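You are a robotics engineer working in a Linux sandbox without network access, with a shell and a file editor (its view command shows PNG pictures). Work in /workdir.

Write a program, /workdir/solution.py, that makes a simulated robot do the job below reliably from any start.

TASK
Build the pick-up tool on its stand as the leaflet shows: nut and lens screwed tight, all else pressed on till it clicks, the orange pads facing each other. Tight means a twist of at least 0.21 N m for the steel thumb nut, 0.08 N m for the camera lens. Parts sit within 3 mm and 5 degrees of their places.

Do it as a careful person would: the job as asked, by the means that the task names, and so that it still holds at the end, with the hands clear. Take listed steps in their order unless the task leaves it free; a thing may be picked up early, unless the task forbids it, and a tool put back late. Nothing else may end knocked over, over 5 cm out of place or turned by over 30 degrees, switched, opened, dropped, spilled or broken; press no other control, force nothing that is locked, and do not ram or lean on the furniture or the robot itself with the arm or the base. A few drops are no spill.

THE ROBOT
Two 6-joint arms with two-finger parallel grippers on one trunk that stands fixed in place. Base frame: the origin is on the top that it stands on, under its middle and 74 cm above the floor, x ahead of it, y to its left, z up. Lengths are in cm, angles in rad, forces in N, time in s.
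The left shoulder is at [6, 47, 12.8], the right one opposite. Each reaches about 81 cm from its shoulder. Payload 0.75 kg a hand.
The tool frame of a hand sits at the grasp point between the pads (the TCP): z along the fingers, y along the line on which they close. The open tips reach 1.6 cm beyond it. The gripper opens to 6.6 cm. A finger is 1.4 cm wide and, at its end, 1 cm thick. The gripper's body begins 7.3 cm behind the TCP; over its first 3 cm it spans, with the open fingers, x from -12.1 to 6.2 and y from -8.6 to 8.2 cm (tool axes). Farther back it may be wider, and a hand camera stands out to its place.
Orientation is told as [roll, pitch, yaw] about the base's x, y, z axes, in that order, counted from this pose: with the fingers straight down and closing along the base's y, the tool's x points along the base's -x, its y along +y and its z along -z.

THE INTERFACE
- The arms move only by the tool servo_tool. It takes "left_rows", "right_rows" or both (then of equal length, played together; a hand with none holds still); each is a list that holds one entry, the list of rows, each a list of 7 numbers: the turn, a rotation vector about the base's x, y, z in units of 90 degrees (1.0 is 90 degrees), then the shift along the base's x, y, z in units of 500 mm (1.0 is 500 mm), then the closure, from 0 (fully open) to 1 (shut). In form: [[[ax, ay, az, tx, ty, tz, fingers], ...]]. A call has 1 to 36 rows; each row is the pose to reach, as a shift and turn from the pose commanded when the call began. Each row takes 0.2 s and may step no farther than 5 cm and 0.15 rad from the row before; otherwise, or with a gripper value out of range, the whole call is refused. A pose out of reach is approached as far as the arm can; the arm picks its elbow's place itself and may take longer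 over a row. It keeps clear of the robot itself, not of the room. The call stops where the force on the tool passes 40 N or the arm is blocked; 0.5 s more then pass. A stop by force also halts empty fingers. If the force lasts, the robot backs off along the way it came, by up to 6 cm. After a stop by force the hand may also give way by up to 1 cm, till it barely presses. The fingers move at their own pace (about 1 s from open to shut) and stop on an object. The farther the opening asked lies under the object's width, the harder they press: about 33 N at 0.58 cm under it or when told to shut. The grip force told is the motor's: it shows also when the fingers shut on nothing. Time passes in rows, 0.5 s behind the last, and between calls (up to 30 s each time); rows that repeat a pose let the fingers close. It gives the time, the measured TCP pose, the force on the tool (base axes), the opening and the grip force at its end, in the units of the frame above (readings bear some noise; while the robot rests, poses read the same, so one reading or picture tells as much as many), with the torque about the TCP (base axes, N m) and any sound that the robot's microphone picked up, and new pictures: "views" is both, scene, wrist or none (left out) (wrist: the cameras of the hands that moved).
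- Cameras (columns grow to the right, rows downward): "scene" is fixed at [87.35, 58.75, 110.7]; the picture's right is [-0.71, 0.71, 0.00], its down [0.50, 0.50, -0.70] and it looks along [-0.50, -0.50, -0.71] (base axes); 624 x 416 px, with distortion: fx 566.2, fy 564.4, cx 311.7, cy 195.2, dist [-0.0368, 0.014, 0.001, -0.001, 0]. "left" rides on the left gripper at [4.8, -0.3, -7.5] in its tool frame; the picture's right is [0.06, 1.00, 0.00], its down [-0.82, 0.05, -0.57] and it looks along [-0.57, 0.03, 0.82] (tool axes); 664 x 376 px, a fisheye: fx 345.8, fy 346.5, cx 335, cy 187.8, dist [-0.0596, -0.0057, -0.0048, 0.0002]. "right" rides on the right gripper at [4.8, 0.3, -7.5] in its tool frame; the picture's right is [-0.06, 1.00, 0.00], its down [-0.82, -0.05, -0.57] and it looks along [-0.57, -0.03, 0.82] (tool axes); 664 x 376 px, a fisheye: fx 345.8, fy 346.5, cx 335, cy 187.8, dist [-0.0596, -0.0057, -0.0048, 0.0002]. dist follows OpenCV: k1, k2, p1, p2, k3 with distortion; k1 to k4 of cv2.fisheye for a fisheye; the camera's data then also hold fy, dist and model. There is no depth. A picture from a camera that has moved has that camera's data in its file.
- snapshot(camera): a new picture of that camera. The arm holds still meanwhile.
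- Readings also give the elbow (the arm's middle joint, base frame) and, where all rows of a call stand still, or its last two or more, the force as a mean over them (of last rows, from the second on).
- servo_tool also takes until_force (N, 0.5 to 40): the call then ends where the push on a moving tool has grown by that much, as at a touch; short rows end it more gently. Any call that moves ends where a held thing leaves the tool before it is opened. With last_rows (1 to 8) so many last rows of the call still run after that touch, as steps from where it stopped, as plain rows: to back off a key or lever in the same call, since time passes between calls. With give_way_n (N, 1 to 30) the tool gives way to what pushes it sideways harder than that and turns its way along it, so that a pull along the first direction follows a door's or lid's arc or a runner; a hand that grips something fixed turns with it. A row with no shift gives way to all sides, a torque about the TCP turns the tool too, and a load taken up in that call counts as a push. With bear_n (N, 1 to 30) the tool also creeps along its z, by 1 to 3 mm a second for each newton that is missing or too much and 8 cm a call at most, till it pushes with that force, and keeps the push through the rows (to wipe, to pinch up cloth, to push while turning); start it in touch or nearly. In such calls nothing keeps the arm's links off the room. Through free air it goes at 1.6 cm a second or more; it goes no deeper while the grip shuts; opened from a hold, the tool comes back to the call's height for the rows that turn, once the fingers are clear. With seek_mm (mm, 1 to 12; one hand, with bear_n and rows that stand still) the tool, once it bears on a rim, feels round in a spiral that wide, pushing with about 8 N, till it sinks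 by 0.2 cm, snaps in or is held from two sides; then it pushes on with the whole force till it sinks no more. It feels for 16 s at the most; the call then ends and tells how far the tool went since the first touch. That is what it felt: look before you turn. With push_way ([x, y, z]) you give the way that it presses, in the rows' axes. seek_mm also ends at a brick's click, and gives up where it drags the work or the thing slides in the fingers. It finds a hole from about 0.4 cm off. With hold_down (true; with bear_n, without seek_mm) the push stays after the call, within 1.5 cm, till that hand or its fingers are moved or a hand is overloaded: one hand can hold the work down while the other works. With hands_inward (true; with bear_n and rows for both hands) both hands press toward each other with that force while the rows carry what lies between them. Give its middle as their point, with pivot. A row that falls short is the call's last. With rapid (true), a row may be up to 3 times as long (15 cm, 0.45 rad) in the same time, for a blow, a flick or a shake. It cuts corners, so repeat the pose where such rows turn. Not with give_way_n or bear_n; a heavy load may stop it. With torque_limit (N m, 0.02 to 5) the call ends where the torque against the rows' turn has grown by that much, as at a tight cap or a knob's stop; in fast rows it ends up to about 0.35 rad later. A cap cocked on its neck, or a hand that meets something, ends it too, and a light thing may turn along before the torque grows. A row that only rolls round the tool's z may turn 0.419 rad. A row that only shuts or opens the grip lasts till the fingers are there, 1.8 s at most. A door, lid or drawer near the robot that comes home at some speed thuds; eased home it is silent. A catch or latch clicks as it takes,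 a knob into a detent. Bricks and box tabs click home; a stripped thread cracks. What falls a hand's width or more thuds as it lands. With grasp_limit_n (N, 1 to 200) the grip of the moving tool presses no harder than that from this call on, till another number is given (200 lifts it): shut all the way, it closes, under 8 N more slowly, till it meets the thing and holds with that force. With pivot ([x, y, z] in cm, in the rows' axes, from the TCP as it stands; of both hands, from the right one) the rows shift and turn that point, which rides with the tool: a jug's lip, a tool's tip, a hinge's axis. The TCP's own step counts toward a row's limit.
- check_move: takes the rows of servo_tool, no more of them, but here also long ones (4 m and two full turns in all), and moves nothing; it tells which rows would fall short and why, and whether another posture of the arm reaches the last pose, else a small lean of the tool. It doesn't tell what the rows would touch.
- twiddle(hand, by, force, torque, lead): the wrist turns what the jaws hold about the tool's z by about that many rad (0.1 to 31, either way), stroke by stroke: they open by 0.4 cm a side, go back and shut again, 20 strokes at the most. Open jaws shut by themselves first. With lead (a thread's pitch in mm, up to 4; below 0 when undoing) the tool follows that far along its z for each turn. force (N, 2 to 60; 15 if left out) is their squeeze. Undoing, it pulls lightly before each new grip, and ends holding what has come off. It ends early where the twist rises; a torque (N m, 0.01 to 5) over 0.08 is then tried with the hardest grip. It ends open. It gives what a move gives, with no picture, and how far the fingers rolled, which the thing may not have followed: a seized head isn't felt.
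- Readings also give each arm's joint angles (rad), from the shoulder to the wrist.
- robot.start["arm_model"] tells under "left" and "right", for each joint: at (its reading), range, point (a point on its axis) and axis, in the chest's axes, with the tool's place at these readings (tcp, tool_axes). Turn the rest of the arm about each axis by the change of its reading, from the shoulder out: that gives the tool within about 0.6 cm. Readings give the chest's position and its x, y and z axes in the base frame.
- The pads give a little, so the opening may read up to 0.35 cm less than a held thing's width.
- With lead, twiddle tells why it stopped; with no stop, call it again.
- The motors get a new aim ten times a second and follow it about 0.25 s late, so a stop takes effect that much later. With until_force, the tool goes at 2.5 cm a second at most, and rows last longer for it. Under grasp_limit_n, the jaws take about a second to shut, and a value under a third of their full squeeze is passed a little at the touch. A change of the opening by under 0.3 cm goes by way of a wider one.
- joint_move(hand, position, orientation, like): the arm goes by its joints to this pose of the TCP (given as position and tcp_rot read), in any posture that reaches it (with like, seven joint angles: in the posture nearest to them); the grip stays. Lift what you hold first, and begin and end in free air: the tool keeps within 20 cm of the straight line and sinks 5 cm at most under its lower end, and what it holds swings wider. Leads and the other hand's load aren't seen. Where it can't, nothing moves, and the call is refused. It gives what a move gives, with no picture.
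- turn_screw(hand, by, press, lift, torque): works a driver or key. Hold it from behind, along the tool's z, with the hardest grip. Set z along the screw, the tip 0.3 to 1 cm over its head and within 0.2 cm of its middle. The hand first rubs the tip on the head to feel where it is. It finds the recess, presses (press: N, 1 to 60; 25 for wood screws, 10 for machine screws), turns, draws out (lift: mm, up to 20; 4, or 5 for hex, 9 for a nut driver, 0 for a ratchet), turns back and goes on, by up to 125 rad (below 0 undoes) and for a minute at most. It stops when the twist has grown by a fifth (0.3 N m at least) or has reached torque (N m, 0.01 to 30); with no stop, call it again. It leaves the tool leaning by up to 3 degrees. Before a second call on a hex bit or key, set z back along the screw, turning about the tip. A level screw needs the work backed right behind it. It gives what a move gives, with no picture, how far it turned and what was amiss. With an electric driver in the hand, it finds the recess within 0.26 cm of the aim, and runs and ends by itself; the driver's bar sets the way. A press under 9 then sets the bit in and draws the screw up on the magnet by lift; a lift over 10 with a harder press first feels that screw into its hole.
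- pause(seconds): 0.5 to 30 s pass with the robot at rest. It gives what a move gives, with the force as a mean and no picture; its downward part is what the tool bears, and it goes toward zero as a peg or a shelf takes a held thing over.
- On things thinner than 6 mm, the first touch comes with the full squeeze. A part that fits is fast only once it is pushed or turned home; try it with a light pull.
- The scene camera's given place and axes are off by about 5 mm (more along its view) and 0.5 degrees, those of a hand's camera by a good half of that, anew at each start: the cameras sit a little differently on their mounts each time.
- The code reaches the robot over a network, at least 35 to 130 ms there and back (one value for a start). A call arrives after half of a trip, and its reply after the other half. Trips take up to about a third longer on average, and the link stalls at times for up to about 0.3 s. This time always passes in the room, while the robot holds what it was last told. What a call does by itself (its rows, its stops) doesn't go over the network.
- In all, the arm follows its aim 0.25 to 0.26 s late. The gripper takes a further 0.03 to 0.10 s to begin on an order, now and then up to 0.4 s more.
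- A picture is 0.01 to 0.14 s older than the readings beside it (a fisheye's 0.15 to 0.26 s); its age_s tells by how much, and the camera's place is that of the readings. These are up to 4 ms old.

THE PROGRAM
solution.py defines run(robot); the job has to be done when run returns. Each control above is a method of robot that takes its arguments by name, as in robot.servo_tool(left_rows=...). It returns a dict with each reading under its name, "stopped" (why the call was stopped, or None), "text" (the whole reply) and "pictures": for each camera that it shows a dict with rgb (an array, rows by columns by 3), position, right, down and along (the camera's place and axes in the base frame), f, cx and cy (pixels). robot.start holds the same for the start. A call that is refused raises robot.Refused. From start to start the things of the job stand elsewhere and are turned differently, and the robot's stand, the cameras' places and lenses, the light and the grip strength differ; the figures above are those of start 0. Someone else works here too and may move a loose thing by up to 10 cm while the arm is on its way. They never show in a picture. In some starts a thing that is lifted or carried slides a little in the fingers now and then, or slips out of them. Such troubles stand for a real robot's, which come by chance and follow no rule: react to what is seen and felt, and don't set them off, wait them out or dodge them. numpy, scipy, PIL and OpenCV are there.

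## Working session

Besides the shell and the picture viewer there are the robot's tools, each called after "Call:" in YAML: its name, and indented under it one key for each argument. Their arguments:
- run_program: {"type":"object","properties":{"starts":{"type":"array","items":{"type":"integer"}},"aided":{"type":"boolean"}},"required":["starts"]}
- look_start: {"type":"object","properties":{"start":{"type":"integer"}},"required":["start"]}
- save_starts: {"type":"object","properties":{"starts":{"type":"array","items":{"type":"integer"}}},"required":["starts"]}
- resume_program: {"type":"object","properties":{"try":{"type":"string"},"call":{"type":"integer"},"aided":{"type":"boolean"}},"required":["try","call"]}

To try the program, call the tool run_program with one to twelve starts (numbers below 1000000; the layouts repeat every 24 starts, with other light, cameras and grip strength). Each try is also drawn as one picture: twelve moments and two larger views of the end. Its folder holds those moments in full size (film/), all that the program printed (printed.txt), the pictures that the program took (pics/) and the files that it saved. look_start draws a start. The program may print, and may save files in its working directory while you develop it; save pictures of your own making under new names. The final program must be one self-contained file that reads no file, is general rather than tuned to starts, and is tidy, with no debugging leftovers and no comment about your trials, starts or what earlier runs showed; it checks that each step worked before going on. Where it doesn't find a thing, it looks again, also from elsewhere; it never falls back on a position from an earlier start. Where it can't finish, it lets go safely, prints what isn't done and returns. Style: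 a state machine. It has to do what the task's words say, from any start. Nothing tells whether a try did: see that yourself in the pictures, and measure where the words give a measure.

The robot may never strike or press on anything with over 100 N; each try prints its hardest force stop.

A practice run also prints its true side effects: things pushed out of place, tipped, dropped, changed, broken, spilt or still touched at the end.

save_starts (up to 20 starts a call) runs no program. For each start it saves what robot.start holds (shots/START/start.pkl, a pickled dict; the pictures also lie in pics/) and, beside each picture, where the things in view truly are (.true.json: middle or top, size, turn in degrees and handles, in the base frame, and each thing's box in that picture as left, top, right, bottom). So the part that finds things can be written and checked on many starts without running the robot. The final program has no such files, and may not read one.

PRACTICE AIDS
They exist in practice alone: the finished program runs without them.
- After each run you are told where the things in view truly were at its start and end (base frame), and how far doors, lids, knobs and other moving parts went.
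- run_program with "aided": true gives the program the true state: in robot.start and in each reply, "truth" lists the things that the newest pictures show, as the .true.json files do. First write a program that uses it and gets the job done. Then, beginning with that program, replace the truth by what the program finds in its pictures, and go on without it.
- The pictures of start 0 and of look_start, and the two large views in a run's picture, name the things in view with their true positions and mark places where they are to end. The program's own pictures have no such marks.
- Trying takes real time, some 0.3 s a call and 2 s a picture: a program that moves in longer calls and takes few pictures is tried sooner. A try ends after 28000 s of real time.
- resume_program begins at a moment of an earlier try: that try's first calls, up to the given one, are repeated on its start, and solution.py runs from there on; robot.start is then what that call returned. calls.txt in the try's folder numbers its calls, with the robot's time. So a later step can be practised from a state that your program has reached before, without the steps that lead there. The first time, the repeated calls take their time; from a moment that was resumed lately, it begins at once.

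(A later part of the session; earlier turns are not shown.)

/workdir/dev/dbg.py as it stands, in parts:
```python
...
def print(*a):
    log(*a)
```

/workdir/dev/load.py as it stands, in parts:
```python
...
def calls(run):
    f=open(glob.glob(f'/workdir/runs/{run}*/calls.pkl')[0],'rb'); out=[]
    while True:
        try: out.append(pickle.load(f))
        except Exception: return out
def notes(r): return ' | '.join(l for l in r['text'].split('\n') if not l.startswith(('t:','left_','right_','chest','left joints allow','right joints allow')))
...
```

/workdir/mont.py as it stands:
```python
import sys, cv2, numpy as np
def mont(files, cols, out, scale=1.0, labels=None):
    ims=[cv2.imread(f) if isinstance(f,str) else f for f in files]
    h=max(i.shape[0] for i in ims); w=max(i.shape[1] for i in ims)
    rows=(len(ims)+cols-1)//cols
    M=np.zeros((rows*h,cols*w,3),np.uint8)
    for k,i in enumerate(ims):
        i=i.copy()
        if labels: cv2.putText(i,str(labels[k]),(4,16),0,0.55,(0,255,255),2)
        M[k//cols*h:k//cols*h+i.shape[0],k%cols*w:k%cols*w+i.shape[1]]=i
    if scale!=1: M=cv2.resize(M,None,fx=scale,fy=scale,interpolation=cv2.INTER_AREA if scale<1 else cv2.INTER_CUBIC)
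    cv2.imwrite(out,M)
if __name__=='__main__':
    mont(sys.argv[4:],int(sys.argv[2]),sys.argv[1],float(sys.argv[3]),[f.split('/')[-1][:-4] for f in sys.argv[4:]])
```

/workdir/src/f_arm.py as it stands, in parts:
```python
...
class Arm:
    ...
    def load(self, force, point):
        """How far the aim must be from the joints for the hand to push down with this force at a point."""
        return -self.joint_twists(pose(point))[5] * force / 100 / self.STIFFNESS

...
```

```bash
cd /workdir; grep -v " see " runs/038_start5/log.txt | cut -c1-170; sed -n '1,200p' /tmp/top.log | awk 'NR%11<5' | head -50
```

```text
[28 72s] SURVEY missing ['stand']
[28 72s]  sightings 0.92 stan1.22(13,-6,0.1,t0) stan1.05(12,-6,-0.3,t3)
[32 86s]  sightings 1.1 stan1.24(12,-6,0.1,t0)
[36 92s] == state31 real 146s plate [ 7. 16.] l c8.6 w3.80 -14/0>-106/-0 (5s)
[39 97s]  merit plate 1.32
[50 116s]  lower 4.05 [ 0.3 -0.9 40.2 -0.1 -0.1  0.2] lag [-3 -9  2 -4  0  1]
[51 119s]  lower 2.90 [ 0.1 -2.  35.7 -0.6  0.1 -0.2] lag [ 4 18  1  1 -3  3]
[53 144s]  lower 2.90 [ 0.9 -0.3  3.3 -3.2 -1.4 -0.3] lag [  13   46 -158  -21  178   13]
[54 147s]  lower 2.00 [ 1.  -0.3  3.2 -3.7 -1.6 -0.1] lag [  14   57 -147  -24  165   18]
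[55 150s]  lower 1.10 [ 1.2 -0.3  3.3 -4.2 -1.6  0. ] lag [  14   68 -138  -23  152   20]
[56 151s]   !  stopped in row 5 (left hand): the force on the tool passed its limit at 40 N (the readings are from after the stop)
[56 151s]  lower -0.05 [ 1.4 -0.3  3.1 -5.4 -2.   0. ] lag [  0  33 -10  -4  28   3]
[62 160s]  press False [ 1.3 -0.2  3.2 -6.  -2.1 -0.1]
[65 163s] CHECK plate CHOOSE [-1.3 -0.1  0.6 -0.3 -1.   0.1] true [12.6, -6.0] z4.3 yaw-90.0 tilt0
[69 170s] == state64 real 253s nut [  9. -19.] r c3.5 w2.75 119/-0>0/1 (6s)
[72 175s]  merit nut 1.31
[83 196s]  lower 1.60 [ 0.6 -0.2 15.4  0.2  0.1 -0.2] lag [ 5 14 -4 -4  7  2]
[84 199s]  lower 0.55 [-1.  -0.   6.3  0.2 -0.4  0.3] lag [ 2  8 10  4 -5 -5]
[86 200s]  range [-0.64  2.8 ] at 1.46
[93 212s]  stroke 3.44/3.44 False sq18 tw0.08 [-1.3 -1.2 19.9]
[100 225s]  stroke 3.44/3.44 False sq18 tw0.08 [ 2.8 -1.8 21.5]
[107 238s]  stroke 3.45/3.44 False sq18 tw0.08 [-1.1  2.5 19. ]
[114 251s]  stroke 3.43/3.44 False sq18 tw0.08 [ 3.  -1.4 22.6]
[121 262s]  stroke 3.44/3.44 False sq18 tw0.08 [-1.1  0.4 18.8]
[128 275s]  stroke 3.43/3.44 False sq18 tw0.08 [ 0.7 -2.1 22.8]
[135 287s]  stroke 3.44/3.44 False sq18 tw0.08 [-0.9  0.  19.4]
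[142 300s]  stroke 3.43/3.44 False sq18 tw0.08 [ 0.6 -1.1 22.9]
[149 312s]  stroke 3.43/3.44 False sq18 tw0.08 [-0.2  1.4 18.3]
[156 325s]  stroke 3.43/3.44 False sq18 tw0.08 [ 1.5 -1.4 23.9]
[163 339s]  stroke 3.45/3.44 False sq18 tw0.08 [-0.7  0.4 18.6]
[168 348s]   !  stopped in row 4 (right hand): the torque grew by the amount asked
[170 350s]  stroke 1.18/3.44 True sq18 tw0.08 [ 2.1  0.3 23.9]
[175 362s]   !  stopped in row 12 (right hand): the torque grew by the amount asked
[177 364s]  stroke 0.42/1.00 True sq200 tw0.26 [ 0.7  5.1 19. ]
[179 366s] CHECK nut CHOOSE [-0.1 -0.1 -1.8  0.2 -0.6  0.2] true [12.7, -6.0] z6.7 yaw-6.0 tilt0
[181 366s] == state178 real 516s gripper body [ 20. -24.] r c3.5 w2.62 116/-0>90/-0 (1s)
[184 370s]  merit gripper body 1.31
[195 390s]  lower 0.95 [-0.   0.6 10.  -0.1 -0.1  0.1] lag [-6 12  4  1 -3 -4]
[196 392s]  lower -0.05 [ 0.   0.1  1.4 -0.3 -0.   0. ] lag [-4 16  4 -3 -4 -1]
[197 394s]   ! snap 
[198 395s]  press True [ 0.1  0.1  0.2 -0.3 -0.   0.1]
[201 399s] CHECK gripper body CHOOSE [ 0.2 -0.1 -0.  -0.3  0.3 -0.1] true [10.9, -12.2] z5.1 yaw91.0 tilt0
[205 405s] == state200 real 564s camera [15. 34.] l c3.9 w4.02 -40/12>0/12 (5s)
[208 409s]  merit camera 1.23
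[219 429s]  lower 0.95 [-0.4  1.  11.   0.3  0.2 -0.2] lag [-2  4  2 -5  0  4]
[220 432s]  lower -0.05 [ 0.2 -0.1  2.3  0.5  0.1  0. ] lag [ 4 20 -3 -2  3  3]
[221 433s]   ! snap 
[222 434s]  press True [-0.3  0.  -0.6  0.4  0.2 -0.1]
[225 438s] CHECK camera CHOOSE [ 0.1  0.5 -0.7  0.1 -0.5 -0. ] true [12.6, 0.6] z5.1 yaw0.0 tilt0
[225 438s] == state224 real 611s FINISH (0s)
[228 442s]  reset_aim
[234 452s]   ! pop 
[235 453s] gripped camera 3.94 None q [-1.45  0.45  1.42  0.07  1.28 -1.46] toolx [-1. -0. -0.] rel [-0.1 -0.3 -0.1 -0.8 -0.1 -0.1]
[236 454s]   toolx1 pos [0.  0.  0.1] F [1.3, 4.2, -3.6] T [-0.24, -0.3, 0.02] tau [-0.54 -0.19  0.36 -0.14 -0.06 -0.01]
[237 456s]   toolx2 pos [0.1 0.  0.1] F [4.8, -0.4, -0.7] T [0.09, -0.43, -0.09] tau [-1.09 -0.29  0.57 -0.28 -0.06 -0.04]
[238 457s]   toolx3 pos [0.2 0.1 0.2] F [5.6, 4.6, -3.4] T [-0.24, -0.56, -0.16] tau [-1.66  0.03  0.22 -0.42  0.04 -0.06]
[239 458s]   toolx4 pos [0.2 0.  0.3] F [9.5, 0.6, -1.3] T [-0.01, -0.6, -0.23] tau [-2.3  -0.21  0.68 -0.5  -0.01 -0.06]
[240 459s]   toolx6 pos [-3.5 -0.1  1.1] F [13.6, 0.6, 1.5] T [0.03, -0.68, -0.32] tau [-3.35  0.36  0.55 -0.6   0.01 -0.12]
[241 461s]   toolx8 pos [-13.2  -0.6   3.5] F [16.3, -3.9, 5.8] T [0.09, -0.75, -0.37] tau [-4.    1.76  0.33 -0.63 -0.06 -0.1 ]
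[242 462s]   !  left hand out of reach, approached as far as the arm can: row 2 (row 2: the arm would meet the robot's body; short by 0.7 cm and 0.017 rad) | stops so far
[242 462s]   toolx11 pos [-82.1  -3.3   5.4] F [0.2, 2.4, 4.5] T [0.02, 0.02, -0.18] tau [-0.02  5.01  1.97 -0.   -0.02 -0.02]
[243 463s]   !  left hand out of reach, approached as far as the arm can: row 1 (row 1: the arm would meet the robot's body; short by 1.9 cm and 0.052 rad) | stops so far
[243 463s]   toolx14 pos [-82.   -3.2   5.5] F [1.7, 1.5, 2.8] T [0.02, 0.01, -0.12] tau [-0.02  5.01  1.97 -0.   -0.02 -0.02]
[245 465s]   tooly1 pos [-3.7 -0.1  4.8] F [0.0, -1.1, -2.3] T [0.06, 0.12, 0.03] tau [ 0.16  2.68  0.42  0.19  0.02 -0.1 ]
[246 466s]   tooly2 pos [-2.   0.3  4.4] F [1.3, -7.0, -1.3] T [-0.07, 0.09, -0.1] tau [ 0.23  2.34  0.93  0.11  0.14 -0.1 ]
[247 468s]   tooly3 pos [-2.4  1.3  4.8] F [0.3, -8.8, -1.1] T [0.08, -0.02, 0.07] tau [ 0.3   2.63  1.11  0.15  0.16 -0.1 ]
[248 469s]   tooly4 pos [-1.6  3.4  4.7] F [-0.2, -2.2, -2.4] T [-0.12, 0.1, -0.08] tau [ 0.37  2.63  1.39  0.11  0.02 -0.03]
[249 470s]   tooly6 pos [-1.6  6.9  4.7] F [-0.8, 1.9, -2.8] T [-0.19, 0.04, 0.11] tau [ 0.5   2.64  2.06  0.13 -0.24 -0.05]
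[250 472s]   tooly8 pos [0.3 8.5 3.7] F [0.3, -9.4, -0.4] T [-0.11, 0.09, -0.08] tau [ 0.51  3.22  1.1   0.13  0.26 -0.05]
[251 473s]   tooly11 pos [ 4.7 13.4  3.2] F [0.8, -9.1, -0.7] T [-0.07, 0.08, 0.05] tau [ 0.38  2.99  1.88  0.13  0.09 -0.02]
[252 474s]   tooly14 pos [ 6.5 18.   2.8] F [0.0, -7.3, -0.4] T [-0.1, 0.06, 0.12] tau [0.52 3.26 1.97 0.14 0.06 0.05]
[254 477s]   up3 pos [-3.5 -1.9  7.3] F [0.4, -2.2, -3.7] T [0.16, -0.08, -0.01] tau [ 0.21  1.49  0.82  0.11 -0.23 -0.08]
[255 478s]   up6 pos [-3.3 -4.3  8.1] F [1.2, -9.2, -2.7] T [0.15, 0.01, -0.04] tau [ 0.19  0.08  0.56  0.14  0.07 -0.09]
[256 479s]   up9 pos [-3.2 -4.5 10.8] F [1.1, -6.9, -4.9] T [0.12, 0.01, 0.0] tau [ 0.22 -0.46  0.58  0.13 -0.11 -0.08]
[257 481s]   up12 pos [-3.2 -5.  13. ] F [0.8, -2.7, -6.3] T [0.0, 0.0, -0.01] tau [ 0.22 -1.25  0.56  0.15 -0.24 -0.09]
[258 482s]   up15 pos [-3.  -6.6 16.9] F [1.4, -3.2, -4.7] T [0.06, 0.12, 0.02] tau [ 0.22 -1.04  0.42  0.16 -0.14 -0.09]
[259 483s]   up18 pos [-1.  -7.8 20.1] F [0.4, -1.3, -6.8] T [-0.04, -0.03, -0.05] tau [ 0.18 -1.66  0.89  0.1  -0.2  -0.09]
[260 484s]   up22 pos [-1.  -9.4 26. ] F [0.0, -0.8, -6.8] T [-0.17, -0.04, -0.07] tau [ 0.2  -1.56  1.47  0.1  -0.33 -0.07]
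[262 487s]   twist0.1 pos [-3.8 -3.6 12.4] F [-0.2, -4.1, 1.2] T [0.22, -0.03, 0.12] tau [ 0.21  5.88  1.52  0.12  0.06 -0.02]
[263 488s]   twist0.15 pos [-4.1 -3.5 12.1] F [-0.4, -1.0, 1.9] T [0.06, -0.09, 0.11] tau [ 0.24  5.98  1.15  0.12  0.11 -0.03]
[264 490s]   twist0.2 pos [-3.5 -3.  11.6] F [-0.8, 7.4, -0.6] T [-0.15, 0.08, 0.13] tau [ 0.22  5.42  1.52  0.09 -0.04  0.  ]
[265 491s]   twist0.3 pos [-4.1 -2.1 11.9] F [-1.1, 6.7, -1.6] T [-0.12, -0.1, 0.07] tau [ 0.24  5.36  1.88  0.11 -0.3  -0.02]
[266 492s]   twist0.4 pos [-3.8 -2.7 11.3] F [-0.3, 1.9, 1.2] T [0.12, 0.03, 0.09] tau [ 0.21  5.39  1.35  0.12 -0.06  0.04]
[279 516s] gripped gripper body 2.53 None q [ 1.45  0.08  1.97 -0.02  1.05 -0.08] toolx [ 0. -1.  0.] rel [ 1.2 -0.1  0.8 -0.4  0.1  0.3]
[280 518s]   toolx1 pos [-0.1 -0.1 -0. ] F [0.4, 11.6, 3.0] T [-0.49, -0.18, -0.07] tau [-0.05  0.89 -0.65 -0.03  0.42  0.  ]
[281 519s]   toolx2 pos [-0.1 -0.1 -0. ] F [-0.5, 7.5, -4.1] T [-0.08, -0.27, -0.15] tau [-0.11  1.26 -0.7  -0.04  0.72  0.01]
[282 520s]   ! pop 
[282 520s]   toolx3 pos [-0.1 -0.5  0.1] F [-0.7, 11.1, -1.5] T [0.05, -0.02, -0.21] tau [-0.15  1.35 -0.32 -0.06  0.82  0.01]
[283 520s]    truth [([10.9, -12.2, 7.1], 90.0, 0, 5.1)]
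[285 523s]   push5 pos [-0.  -0.5 -0. ] F [-0.8, 8.3, 5.9] T [-0.22, -0.16, -0.06] tau [ 0.07  3.19 -0.31 -0.04  0.34  0.05]
[286 524s]   push10 pos [-0.1 -0.5 -0. ] F [-0.1, 6.7, 7.4] T [-0.22, 0.1, -0.02] tau [ 0.06  4.95  1.03 -0.05  0.37  0.05]
[287 526s]   push18 pos [-0.1 -0.5 -0. ] F [0.2, 5.3, 13.5] T [-0.11, -0.12, -0.07] tau [ 0.06  7.75  3.19 -0.05  0.4   0.05]
[289 528s]   lifted [ 0.  -0.5  0. ]
[291 531s]   push5 pos [-0.2 -0.5  0.4] F [0.4, 3.2, 0.3] T [0.22, -0.08, -0.04] tau [ 0.05  3.68 -0.53 -0.04  0.39  0.05]
[292 533s]   push10 pos [-0.2 -0.5  0.3] F [0.2, 5.4, 7.6] T [-0.28, 0.07, 0.0] tau [ 0.06  5.73  0.47 -0.05  0.5   0.05]
[293 534s]   push18 pos [-0.3 -0.5  0.3] F [-0.2, 5.4, 13.3] T [-0.36, -0.08, -0.13] tau [ 0.05  8.54  2.63 -0.06  0.55  0.05]
[295 537s]   lifted [-0.4 -0.5  3. ]
[297 540s]   push5 pos [-0.2 -0.6  1.2] F [-1.1, 4.8, 4.8] T [-0.17, -0.03, -0.04] tau [ 0.07  4.88 -1.13 -0.05  0.51  0.03]
[298 541s]   ! snap 
[298 541s]   push10 pos [-0.1 -0.3  0.4] F [0.2, 0.7, 5.7] T [-0.33, -0.13, -0.09] tau [ 0.04  5.77  0.52 -0.04  0.54  0.02]
[301 545s]   tooly1 pos [-0.1 -0.2  0.3] F [1.7, 0.5, -1.7] T [0.07, -0.61, 0.01] tau [ 0.41  2.14 -2.09  0.14  0.51  0.03]
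[302 546s]   tooly2 pos [-0.1 -0.1  0.4] F [4.8, 6.8, -1.0] T [-0.21, -0.72, 0.16] tau [ 0.78  2.1  -1.9   0.3   0.52  0.04]
[303 548s]   tooly3 pos [-0.   0.   0.5] F [7.5, 2.4, -2.9] T [0.11, -0.96, 0.37] tau [ 1.24  1.96 -1.68  0.42  0.53  0.07]
[304 549s]   tooly4 pos [0.1 0.2 0.5] F [9.0, 2.9, -3.0] T [0.13, -1.15, 0.36] tau [ 1.76  2.08 -1.77  0.51  0.62  0.08]
[305 550s]   tooly6 pos [0.2 0.5 0.5] F [15.0, 4.2, -2.0] T [-0.11, -1.36, 0.5] tau [ 2.64  1.75 -1.27  0.77  0.65  0.11]
[306 552s]   tooly8 pos [0.3 0.8 0.6] F [20.8, 0.2, -5.6] T [0.49, -1.49, 0.71] tau [ 3.56  1.83 -1.18  1.    0.76  0.12]
[307 553s]   tooly11 pos [0.2 1.2 0.8] F [26.7, -1.6, -6.4] T [0.45, -1.63, 0.69] tau [ 5.18  1.86 -1.05  1.23  0.92  0.15]
[308 554s]   !  stopped in row 3 (right hand): the arm was blocked
[308 554s]   tooly14 pos [0.4 0.5 1.1] F [-1.2, -4.4, 1.5] T [-0.02, -0.53, 0.01] tau [ 0.19  0.99 -2.61 -0.07  0.33 -0.02]
[310 557s]   up3 pos [0.2 0.2 0.7] F [0.4, -0.4, 0.6] T [0.03, -0.21, 0.19] tau [ 0.25  0.93 -2.5  -0.11  0.44  0.05]
[311 558s]   up6 pos [0.2 0.2 0.7] F [0.4, -0.6, -2.4] T [0.01, -0.05, 0.25] tau [ 0.2  -0.1  -3.35 -0.08  0.43  0.02]
[312 559s]   up9 pos [0.2 0.3 0.7] F [0.4, -4.8, -8.1] T [0.37, -0.13, 0.33] tau [ 0.2  -1.22 -4.07 -0.08  0.41  0.02]
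[313 561s]   up12 pos [0.2 0.3 0.7] F [-0.8, -5.6, -8.8] T [0.36, -0.19, 0.2] tau [ 0.2  -2.27 -4.88 -0.07  0.4   0.02]
[314 562s]   up15 pos [0.3 0.3 0.7] F [-0.6, -8.2, -14.5] T [0.49, -0.46, 0.17] tau [ 0.21 -3.33 -5.68 -0.06  0.38  0.02]
[315 563s]   up18 pos [0.3 0.3 0.7] F [-0.7, -3.0, -12.6] T [0.24, -0.28, 0.2] tau [ 0.16 -4.66 -6.17 -0.03  0.29 -0.  ]
[316 564s]   ! pop 
[316 564s]   up22 pos [0.2 0.6 2.3] F [0.4, -4.8, -10.8] T [0.03, -0.02, 0.22] tau [ 0.24 -5.53 -6.47 -0.08  0.1   0.01]
[317 564s]    truth [([10.9, -12.1, 7.3], 90.0, 0, 5.3)]
[319 567s]   push5 pos [0.7 0.4 1.1] F [0.2, 0.7, 7.5] T [-0.15, 0.01, -0.04] tau [ 0.26  3.56  0.19 -0.11  0.38  0.01]
[320 568s]   ! snap 
[320 568s]   push10 pos [0.3 0.1 0.6] F [0.4, 2.1, 12.2] T [-0.24, -0.27, 0.06] tau [ 0.17  5.41  1.   -0.1   0.48  0.02]
[323 572s]   twist0.1 pos [0.3 0.1 0.6] F [1.4, -1.4, 2.6] T [-0.01, 0.11, 0.44] tau [ 0.11  1.78 -1.55 -0.04  0.4   0.06]
[324 574s]   twist0.15 pos [0.3 0.1 0.6] F [1.0, 1.0, 3.6] T [0.01, -0.16, 0.37] tau [ 0.11  1.78 -1.55 -0.04  0.4   0.11]
[325 575s]   twist0.2 pos [0.3 0.1 0.6] F [0.8, 0.8, 2.9] T [-0.12, -0.21, 0.35] tau [ 0.11  1.78 -1.55 -0.04  0.4   0.16]
[326 576s]   twist0.3 pos [0.3 0.1 0.6] F [1.3, 2.4, 3.7] T [-0.12, -0.26, 0.67] tau [ 0.13  1.76 -1.52 -0.05  0.39  0.23]
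[327 578s]   twist0.4 pos [0.3 0.2 0.6] F [1.2, 1.6, 3.1] T [-0.13, -0.23, 0.69] tau [ 0.13  1.67 -1.43 -0.05  0.39  0.31]
[330 582s] END real 823
12:33:50
  PID USER      PR  NI    VIRT    RES    SHR S  %CPU  %MEM     TIME+ COMMAND
    1 root      10 -10   68040  13064   9564 S   0.0   0.3   0:44.33 process_a+
    2 root      20   0       0      0      0 S   0.0   0.0   0:00.00 kthreadd
Mem:            3987         354        3305          13         546        3633
12:34:20
  PID USER      PR  NI    VIRT    RES    SHR S  %CPU  %MEM     TIME+ COMMAND
 5410 agent     20   0  429392 120856  49952 S  14.6   3.0   0:01.06 python3.13
   15 root      20   0       0      0      0 I   4.9   0.0   0:01.28 rcu_preem+
Mem:            3987         659        3207          13         340        3328
12:34:50
  PID USER      PR  NI    VIRT    RES    SHR S  %CPU  %MEM     TIME+ COMMAND
 5410 agent     20   0  504708 197324  51896 R  95.1   4.8   0:09.75 python3.13
 5425 agent     20   0    8484   5600   3344 R   4.8   0.1   0:00.01 top
Mem:            3987         832        3017          13         356        3154
12:35:21
  PID USER      PR  NI    VIRT    RES    SHR S  %CPU  %MEM     TIME+ COMMAND
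 5392 agent     20   0  516412 208732  51552 R 100.0   5.1   0:19.82 python3.13
  440 root      20   0   19912  14248   5592 S   4.9   0.3   1:35.80 python3.13
Mem:            3987         846        2996          13         364        3140
12:35:51
  PID USER      PR  NI    VIRT    RES    SHR S  %CPU  %MEM     TIME+ COMMAND
 5410 agent     20   0  528392 221140  51896 R  74.6   5.4   0:27.79 python3.13
 5404 agent     20   0  531260 223956  51868 R  65.2   5.5   0:27.23 python3.13
Mem:            3987         984        2847          13         375        3002
12:36:21
  PID USER      PR  NI    VIRT    RES    SHR S  %CPU  %MEM     TIME+ COMMAND
 5392 agent     20   0  536768 229228  51556 R  43.0   5.6   0:43.95 python3.13
 5404 agent     20   0  531320 223960  51872 R  43.0   5.5   0:39.68 python3.13
Mem:            3987        1069        2775          13         362        2917
12:36:52
  PID USER      PR  NI    VIRT    RES    SHR S  %CPU  %MEM     TIME+ COMMAND
    1 root      10 -10   72856  16696   9564 S   0.0   0.4   0:45.54 process_a+
    2 root      20   0       0      0      0 S   0.0   0.0   0:00.00 kthreadd
Mem:            3987         854        2921          13         431        3132
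12:37:22
  PID USER      PR  NI    VIRT    RES    SHR S  %CPU  %MEM     TIME+ COMMAND
    1 root      10 -10   72848  16692   9564 S   0.0   0.4   0:45.71 process_a+
    2 root      20   0       0      0      0 S   0.0   0.0   0:00.00 kthreadd
Mem:            3987         716        3029          13         462        3271
12:37:52
  PID USER      PR  NI    VIRT    RES    SHR S  %CPU  %MEM     TIME+ COMMAND
 5478 agent     20   0    8484   5572   3316 R   4.9   0.1   0:00.01 top
    1 root      10 -10   71720  15792   9564 S   0.0   0.4   0:45.91 process_a+
Mem:            3987         732        2987          13         489        3255
12:38:22
  PID USER      PR  NI    VIRT    RES    SHR S  %CPU  %MEM     TIME+ COMMAND
 5399 agent     20   0   18972  15308   8744 S   9.8   0.4   0:00.91 python3.13
 5485 agent     20   0    8484   5588   3332 R   4.9   0.1   0:00.01 top
Mem:            3987         729        3042          13         436        3257
```

```bash
cd /workdir && for s in 0 1 7; do echo == $s; grep -v " see " runs/038_start$s/log.txt | cut -c1-170 | head -32; done
```

```text
== 0
[28 74s] SURVEY missing ['finger']
[28 74s]  sightings 0.92 fing1.09(37,-2,-0.0,t1) fing1.06(37,-2,-0.1,t0) fing1.05(37,-2,-0.1,t0) fing0.97(-6,31,0.9,t84)
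[32 107s]  sightings 1.1 fing1.37(37,-2,-0.3,t0)
[34 107s] == state31 real 177s plate [ 32. -28.] r c6.2 w3.80 75/0>75/-0 (3s)
[37 117s]  merit plate 1.3
[48 134s]  lower 4.05 [-1.2 -1.9 37.7  0.2  0.3  0.1] lag [ 7  6 -3  2  6  7]
[49 137s]  lower 2.90 [-0.1  0.7 32.   0.4 -0.2 -0.5] lag [  5   7  21   1 -23  -3]
[50 140s]  lower 2.00 [ 0.7  0.1 22.8  0.3 -0.1 -0.3] lag [  3   6  22  -2 -20 -11]
[51 142s]  lower 1.10 [ 0.4 -0.2 13.2  0.3 -0.  -0.4] lag [  1   6  19   0 -17 -12]
[52 146s]  lower -0.05 [ 0.1 -0.1  4.2 -0.  -0.  -0. ] lag [  1  14  14   2 -16  -5]
[58 154s]  press False [-0.1 -0.   3.9 -0.1 -0.5 -0.2]
[61 156s] CHECK plate CHOOSE [ 0.6 -0.6  0.4 -0.  -0.4 -0.3] true [22.4, 1.0] z4.3 yaw90.0 tilt0
[63 156s] == state60 real 250s nut [ 15. -27.] r c3.0 w2.75 116/-0>-0/0 (1s)
[66 162s]  merit nut 1.33
[77 180s]  lower 1.60 [ 0.5 -1.6 18.8  0.  -0.1 -0. ] lag [  1  -7   9   5 -10   0]
[78 183s]  lower 0.55 [ 0.3 -2.7 12.1  0.3  0.5  0.2] lag [ -7  20  10  -5 -10  -3]
[79 192s]   !  stopped in row 3 (right hand): it sank and bears again, or is held from two sides
[80 193s]  lower 0.55 [-0.1  0.6  7.4  1.1  0.4 -0.1] lag [  7  29 -30  -6  30   5]
[82 195s]  range [-2.8  2.8] at 1.22
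[89 211s]  stroke 5.59/5.60 False sq18 tw0.08 [ 0.3  2.2 24.6]
[96 230s]  stroke 5.59/5.60 False sq18 tw0.08 [ 0.4 -4.2 15.4]
[103 244s]  stroke 5.59/5.60 False sq18 tw0.08 [ 0.4 -1.  12.7]
[110 261s]  stroke 5.60/5.60 False sq18 tw0.08 [-5.5 -2.  20.4]
[115 273s]   !  stopped in row 4 (right hand): the torque grew by the amount asked
[117 275s]  stroke 1.20/5.60 True sq18 tw0.08 [-0.3  1.6 14.1]
[124 288s]  stroke 1.01/1.00 False sq200 tw0.26 [ 0.6  0.3 19.3]
== 1
[28 71s] SURVEY missing ['stand']
[28 71s]  sightings 0.92 stan1.21(13,-6,0.1,t0) stan1.02(12,-6,-0.2,t3)
[32 84s]  sightings 1.1 stan1.22(13,-6,0.1,t0)
[36 90s] == state31 real 143s plate [ 9. 24.] l c8.2 w3.80 37/0>-106/0 (5s)
[39 93s]  merit plate 1.32
[50 113s]  lower 4.05 [ 3.5 -0.9 45.8 -0.3 -0.1 -0.1] lag [ -2 -20  40   2 -22  -4]
[51 116s]  lower 2.90 [ 0.9 -0.7 34.  -0.6 -0.1 -0.1] lag [ 7 -1  5  1 -1 -3]
[52 120s]  lower 2.00 [-0.9  0.  20.9 -0.2 -0.1 -0.1] lag [ 6 17 -6  0  3 -5]
[53 122s]  lower 1.10 [-0.   0.1 15.4 -0.2 -0.1 -0.1] lag [ 5 17  8 -3 -8 -6]
[54 126s]  lower -0.05 [-0.5 -0.2  3.2 -0.6 -0.1  0. ] lag [ 5 24 -9 -3  7 -4]
[60 134s]  press False [-0.9 -0.1  0.7 -0.4 -0.   0. ]
[63 136s] CHECK plate CHOOSE [ 0.1 -1.   0.6  0.1  0.6  1.6] true [12.7, -5.9] z4.3 yaw-90.0 tilt0
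[65 136s] == state62 real 207s nut [39. 17.] l c4.5 w2.75 0/-0>-33/-1 (2s)
[68 143s]  merit nut 1.27
[79 159s]  lower 1.60 [-1.4  1.2 16.5  0.3  0.1  0.3] lag [-6 15 -7  3  0  0]
[80 162s]  lower 0.55 [ 1.6 -0.2 11.2 -0.5  0.2 -0.3] lag [ -5  15  15  -2 -10   0]
[81 174s]   !  stopped in row 3 (left hand): it sank and bears again, or is held from two sides
[82 175s]  lower 0.55 [ 1.9 -0.2  4.5 -0.6  0.3  0.1] lag [-3  5 -7 -9 20 -3]
[84 176s]  range [-2.8   1.54] at -0.86
[91 190s]  stroke 4.35/4.34 False sq18 tw0.08 [ 2.5 -1.9 30.9]
[98 205s]  stroke 4.34/4.34 False sq18 tw0.08 [ 0.9  1.2 21.6]
[103 216s]   !  stopped in row 5 (left hand): the torque grew by the amount asked
[105 218s]  stroke 1.59/4.34 True sq18 tw0.08 [-4.8 -1.5 12.4]
[112 233s]  stroke 1.00/1.00 False sq200 tw0.26 [ 0.6 -1.5 21.1]
== 7
[28 74s] SURVEY missing ['stand']
[28 74s]  sightings 0.92 stan1.24(12,-6,-0.0,t0) stan1.16(12,-5,0.3,t3) stan1.03(12,-6,-0.3,t3)
[32 88s]  sightings 1.1 stan1.26(12,-6,0.0,t0)
[36 94s] == state31 real 149s plate [ 5. 19.] l c10.8 w3.80 -89/-0>-105/-0 (5s)
[39 99s]  merit plate 1.34
[44 108s]   !  stopped in row 5 (left hand): the held thing left the tool
[44 108s] Trouble: the plate slipped out of the left hand
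[45 109s] Trouble: the plate slipped out of the left hand
[46 110s] Trouble: the plate slipped out of the left hand
[47 112s] Trouble: the plate slipped out of the left hand
[48 113s] Trouble: the plate slipped out of the left hand
[49 114s] Trouble: the plate slipped out of the left hand
[50 115s] Trouble: the plate slipped out of the left hand
[51 116s] Trouble: the plate slipped out of the left hand
[52 118s] Trouble: the plate slipped out of the left hand
[52 118s] END real 173
```

```bash
cd /workdir && grep -H SLID runs/03[68]*/log.txt | sed 's/ see .*SLID/ SLID/' | cut -c1-150; cat > dev/t30.py <<'EOF'
exec(open('/workdir/dev/load.py').read())
def show(run,lo,hi):
    for n,name,kw,r in calls(run)[lo:hi+1]:
        h='left' if 'left_rows' in kw else 'right' if 'right_rows' in kw else None
        if not h or name!='servo_tool': print(n,name); continue
        rows=np.array(kw[h+'_rows'][0]); print(n,h[0],f"t{r['t']:.1f}",len(rows),(rows[-1,3:6]*500).round(1),(rows[-1,:3]*90).round(1),round(rows[-1,6],2),{k:v for k,v in kw.items() if 'rows' not in k and k!='views'},r[h+'_position'],np.degrees(r[h+'_tcp_rot']).round(1),'F',r[h+'_wrist_force'],r[h+'_gripper_width'],r[h+'_grasp_force'],r.get('heard') or '',(r['stopped'] or '')[:50])
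if __name__=='__main__': show(sys.argv[1],int(sys.argv[2]),int(sys.argv[3]))
EOF
python3 dev/t30.py 038_start5 231 236; python3 dev/t30.py 038_start5 276 283;  python3 dev/t30.py 036_start0 276 285; python3 dev/t30.py 036_start0 414 418; python3 dev/t30.py 038_start7 39 45
```

```text
runs/036_start0/log.txt:[385 685s]  SLID [-1.81  0.24  2.41] [-0.11 -1.78 -0.07]
runs/036_start0/log.txt:[426 750s]  SLID [-0.88  0.49 -1.33] [-0.42  2.26  0.48]
runs/036_start0/log.txt:[445 794s]  SLID [ 5.06 -0.01 -2.29] [-0.13 -5.55 -0.38]
runs/036_start0/log.txt:[460 814s]  SLID [ 4.08 -0.16  2.67] [ 0.33 -8.56 -0.55]
231 l t445.7 5 [  0.2  -1.6 -35. ] [ 1.4 -1.5  0.2] 0.21 {} [12.98, 0.58, 11.59] [ 0.9 -3.3 -0.3] F [0.4, -2.0, 3.9] 5.25 0.1  
232 snapshot
233 l t450.2 16 [ -2.3  -1.9 -29.6] [-0.3 -0.2 -0.5] 0.21 {} [12.75, 0.39, 8.77] [ 0.4 -3.5 -0.8] F [0.9, -1.3, 2.8] 5.25 0.1  
234 l t451.8 1 [0. 0. 0.] [0. 0. 0.] 1.0 {'grasp_limit_n': 200} [12.76, 0.4, 8.68] [ 0.5 -3.5 -0.7] F [-0.2, 5.3, 1.3] 3.94 32.7 pop 
235 l t453.1 3 [ 2.  -1.   6.5] [-0.9  0.1  0.1] 1.0 {} [12.75, 0.4, 8.68] [ 0.5 -3.6 -0.7] F [-0.3, -3.5, -1.3] 3.94 32.3  
236 l t454.4 3 [-8.6 -0.9 -0.2] [-0.1  1.  -0.3] 1.0 {} [12.75, 0.41, 8.68] [ 0.5 -3.2 -0.6] F [1.3, 4.2, -3.6] 3.94 32.8  
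276 snapshot
277 r t513.9 17 [ -2.8  -1.8 -31.7] [0.2 0.7 0. ] 0.42 {} [10.53, -11.59, 8.36] [-1.1 -1.9 88.4] F [0.8, 0.9, 4.3] 3.86 0.0  
278 r t514.9 1 [0. 0. 0.] [0. 0. 0.] 1.0 {'grasp_limit_n': 200} [10.62, -11.64, 8.25] [-1.1 -1.9 88.3] F [1.7, 2.2, 7.2] 2.53 33.1  
279 r t516.2 3 [ 2.6 -0.1  3.8] [ 1.  -0.1 -0.4] 1.0 {} [10.62, -11.64, 8.25] [-1.1 -1.9 88.3] F [-0.2, 7.6, 2.6] 2.53 33.0  
280 r t517.6 3 [ 0.6 -1.7 -0.5] [-0.4 -0.1 -0. ] 1.0 {} [10.61, -11.65, 8.25] [-1.1 -2.2 88.3] F [0.4, 11.6, 3.0] 2.53 33.0  
281 r t518.9 3 [ 0.6 -1.7 -0.5] [-0.4 -0.1 -0. ] 1.0 {} [10.61, -11.65, 8.25] [-1.1 -2.3 88.4] F [-0.5, 7.5, -4.1] 2.53 32.6  
282 r t520.2 3 [ 0.6 -1.7 -0.5] [-0.4 -0.1 -0. ] 1.0 {} [10.61, -11.69, 8.26] [-1.1 -2.2 88.4] F [-0.7, 11.1, -1.5] 2.53 33.4 pop 
283 snapshot
276 r t505.2 1 [0. 0. 0.] [0. 0. 0.] 0.27 {} [22.58, -6.2, 11.57] [-2.6 -0.8 15.5] F [0.3, -1.6, 2.9] 4.85 0.1  
277 check_move
278 r t508.0 10 [ 0.  0. -0.] [ -6.3   6.  214.2] 0.27 {} [22.56, -6.22, 11.32] [   2.5   -0.9 -130.7] F [1.2, 2.5, 1.6] 4.85 0.1  
279 r t510.6 10 [3.3 0.3 8.1] [ 0.9  0.4 -0.6] 0.27 {} [22.49, -6.42, 11.45] [   2.3   -1.7 -130.6] F [-1.4, -1.4, -2.3] 4.85 0.1  
280 r t512.2 1 [0. 0. 0.] [0. 0. 0.] 1.0 {'grasp_limit_n': 12} [22.48, -6.38, 11.48] [   2.2   -1.7 -130.4] F [-2.3, -2.6, 0.0] 3.8 9.4  
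281 r t512.9 1 [-0.6 -1.3 -4.5] [-0.6  0.3 -0. ] 1.0 {} [22.51, -6.37, 11.48] [   2.2   -1.6 -130.4] F [0.3, 2.2, 1.5] 3.8 9.8  
282 r t516.5 15 [ 0.  0. -0.] [   5.4   -7.6 -320.7] 1.0 {'torque_limit': 0.05} [22.64, -6.35, 11.51] [  0.5  -2.5 -90.8] F [-1.5, -2.4, -0.2] 3.8 9.8 pop 
283 r t517.3 1 [0.6 1.3 4.5] [ 0.6 -0.3  0.6] 1.0 {} [22.62, -6.39, 11.53] [  0.5  -2.6 -91.1] F [-3.1, -5.6, -0.5] 3.8 10.1  
284 r t518.6 1 [0. 0. 0.] [0. 0. 0.] 0.27 {} [22.61, -6.47, 11.56] [  0.4  -2.9 -91.1] F [-2.6, -5.0, -1.4] 4.84 0.1  
285 r t522.1 14 [0. 0. 0.] [ -6.9   4.1 320.1] 0.27 {} [22.69, -6.39, 11.61] [   2.2   -1.5 -131. ] F [-0.5, 0.8, -1.2] 4.84 0.1  
414 l t734.9 13 [ -0.5  -1.6 -14.4] [-0.   0.8 -0.7] 1.0 {} [24.2, 6.25, 13.75] [ -3.9  -1.1 -89.5] F [0.2, -3.3, 2.7] 1.36 32.6  
415 l t737.3 9 [ 1.   0.4 -9.2] [0.  0.  0.4] 1.0 {} [24.21, 6.21, 12.93] [ -4.1  -1.1 -89.6] F [-1.0, -3.1, 4.1] 1.36 32.6  
416 l t738.7 4 [-0.6  1.8 -5.7] [ 0.8  0.3 -0. ] 1.0 {} [24.21, 6.2, 12.8] [ -4.1  -1.2 -89.6] F [-1.2, 0.2, 5.9] 1.36 33.6 snap, pop 
417 l t740.0 4 [-0.6  1.9 -5.7] [ 0.8  0.3 -0. ] 1.0 {} [24.2, 6.2, 12.8] [ -4.   -1.2 -89.6] F [0.1, -2.8, 12.0] 1.36 33.1  
418 l t741.4 4 [-0.8  1.9 -5.6] [ 0.8  0.4 -0. ] 1.0 {} [24.2, 6.21, 12.79] [ -4.   -1.2 -89.7] F [0.6, -6.5, 17.4] 1.36 32.9  
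39 snapshot
40 l t101.7 7 [  7.4  -5.9 -32.2] [-0.1 -0.8  0.1] 0.24 {} [5.28, 17.96, 4.49] [  0.7  -1.7 -90.7] F [-1.5, -2.3, 4.7] 5.0 0.1  
41 snapshot
42 l t104.5 10 [ -4.7   0.7 -20.5] [0.2 0.1 0.1] 0.24 {} [5.14, 18.07, 2.46] [  0.7  -1.4 -90.5] F [1.2, -0.8, 4.0] 5.0 0.0  
43 l t106.0 1 [0. 0. 0.] [0. 0. 0.] 1.0 {'grasp_limit_n': 200} [5.08, 18.09, 2.41] [  0.9  -1.4 -90.4] F [1.6, 4.1, 4.1] 3.67 22.7  
44 l t108.1 5 [-0.3 -5.2 37.8] [-1.4  0.1 -0.1] 1.0 {} [5.02, 18.26, 5.37] [  0.8  -0.7 -90.2] F [-0.7, 1.6, 0.5] 0.0 11.7  stopped in row 5 (left hand): the held thing left 
45 l t109.3 3 [0. 0. 0.] [0. 0. 0.] 1.0 {} [5.02, 18.25, 5.37] [  0.8  -0.7 -90.2] F [0.0, 2.1, 0.5] 0.0 12.4  
```

```bash
cd /workdir && cat > dev/t31.py <<'EOF'
exec(open('/workdir/dev/load.py').read())
for run in ('038_start5','038_start0','038_start1','036_start0'):
    C=calls(run)
    for n,name,kw,r in C:
        if 'seek_mm' in kw: print(run,n,round(r['t']-C[n-1][3]['t'],1),r['stopped'],'|',notes(r)[:420])
EOF
python3 dev/t31.py; python3 dev/t30.py 038_start5 50 57
```

```text
038_start5 52 19.3 None | the left tool went since the first touch: [-0.07, 0.11, -0.06]
038_start0 79 9.2 stopped in row 3 (right hand): it sank and bears again, or is held from two sides; the commanded pose is now the measured one | the right tool went since the first touch: [0.29, -0.15, -0.63] | stopped in row 3 (right hand): it sank and bears again, or is held from two sides; the commanded pose is now the measured one
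038_start1 81 11.7 stopped in row 3 (left hand): it sank and bears again, or is held from two sides; the commanded pose is now the measured one | the left tool went since the first touch: [0.1, -0.06, -0.17] | stopped in row 3 (left hand): it sank and bears again, or is held from two sides; the commanded pose is now the measured one
036_start0 431 16.8 None | the left tool went since the first touch: [-0.17, 0.38, -0.46]
036_start0 465 16.7 None | the left tool went since the first touch: [0.05, 0.04, -0.55]
036_start0 497 16.7 None | the left tool went since the first touch: [0.09, -0.04, -0.56]
036_start0 537 11.1 stopped in row 3 (left hand): it sank and bears again, or is held from two sides; the commanded pose is now the measured one | the left tool went since the first touch: [-0.17, 0.93, -0.6] | heard: snap | stopped in row 3 (left hand): it sank and bears again, or is held from two sides; the commanded pose is now the measured one
50 l t116.0 9 [-13.2   0.3  -4.9] [-0.4  0.4 -1.2] 1.0 {} [12.83, -5.97, 10.73] [   2.5    1.2 -105.5] F [2.3, -22.4, -3.9] 3.66 33.1  
51 l t118.9 11 [  4.6   0.6 -18.8] [ 0.9  0.2 -0.5] 1.0 {} [12.73, -5.93, 10.27] [   2.5    0.6 -106. ] F [-0.2, -1.6, -2.1] 3.66 33.1  
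52 l t138.2 3 [0. 0. 0.] [0. 0. 0.] 1.0 {'bear_n': 8, 'seek_mm': 4} [12.82, -5.9, 7.03] [   4.5   -1.9 -106. ] F [1.9, -4.1, 8.8] 3.66 32.5  
53 l t143.5 23 [ 1.7 -0.6 -0.7] [0.1 0.  0.2] 1.0 {} [12.81, -5.91, 7.02] [   4.6   -1.5 -106.5] F [0.9, 8.1, 6.6] 3.66 33.0  
54 l t147.4 16 [-0.  -0.2 -9. ] [ 0.   0.  -0.1] 1.0 {} [12.8, -5.91, 7.01] [   4.9   -1.9 -106.4] F [-0.2, 11.1, 14.1] 3.66 33.2  
55 l t149.7 8 [-0.  -0.2 -9. ] [ 0.   0.  -0.1] 1.0 {} [12.8, -5.91, 7.01] [   5.    -2.3 -106.3] F [-1.3, 19.1, 20.5] 3.66 33.1  
56 l t151.3 5 [ -0.   -0.2 -11.5] [ 0.   0.  -0.1] 1.0 {} [12.77, -5.88, 6.99] [   5.7   -3.5 -106.4] F [0.5, -10.1, 5.3] 3.66 33.1  stopped in row 5 (left hand): the force on the too
57 l t152.7 4 [-0.8  3.  -7.6] [1.1 0.2 0. ] 1.0 {} [12.77, -5.88, 6.99] [   5.8   -3.7 -106.4] F [1.6, -9.5, 7.8] 3.66 33.4  
```

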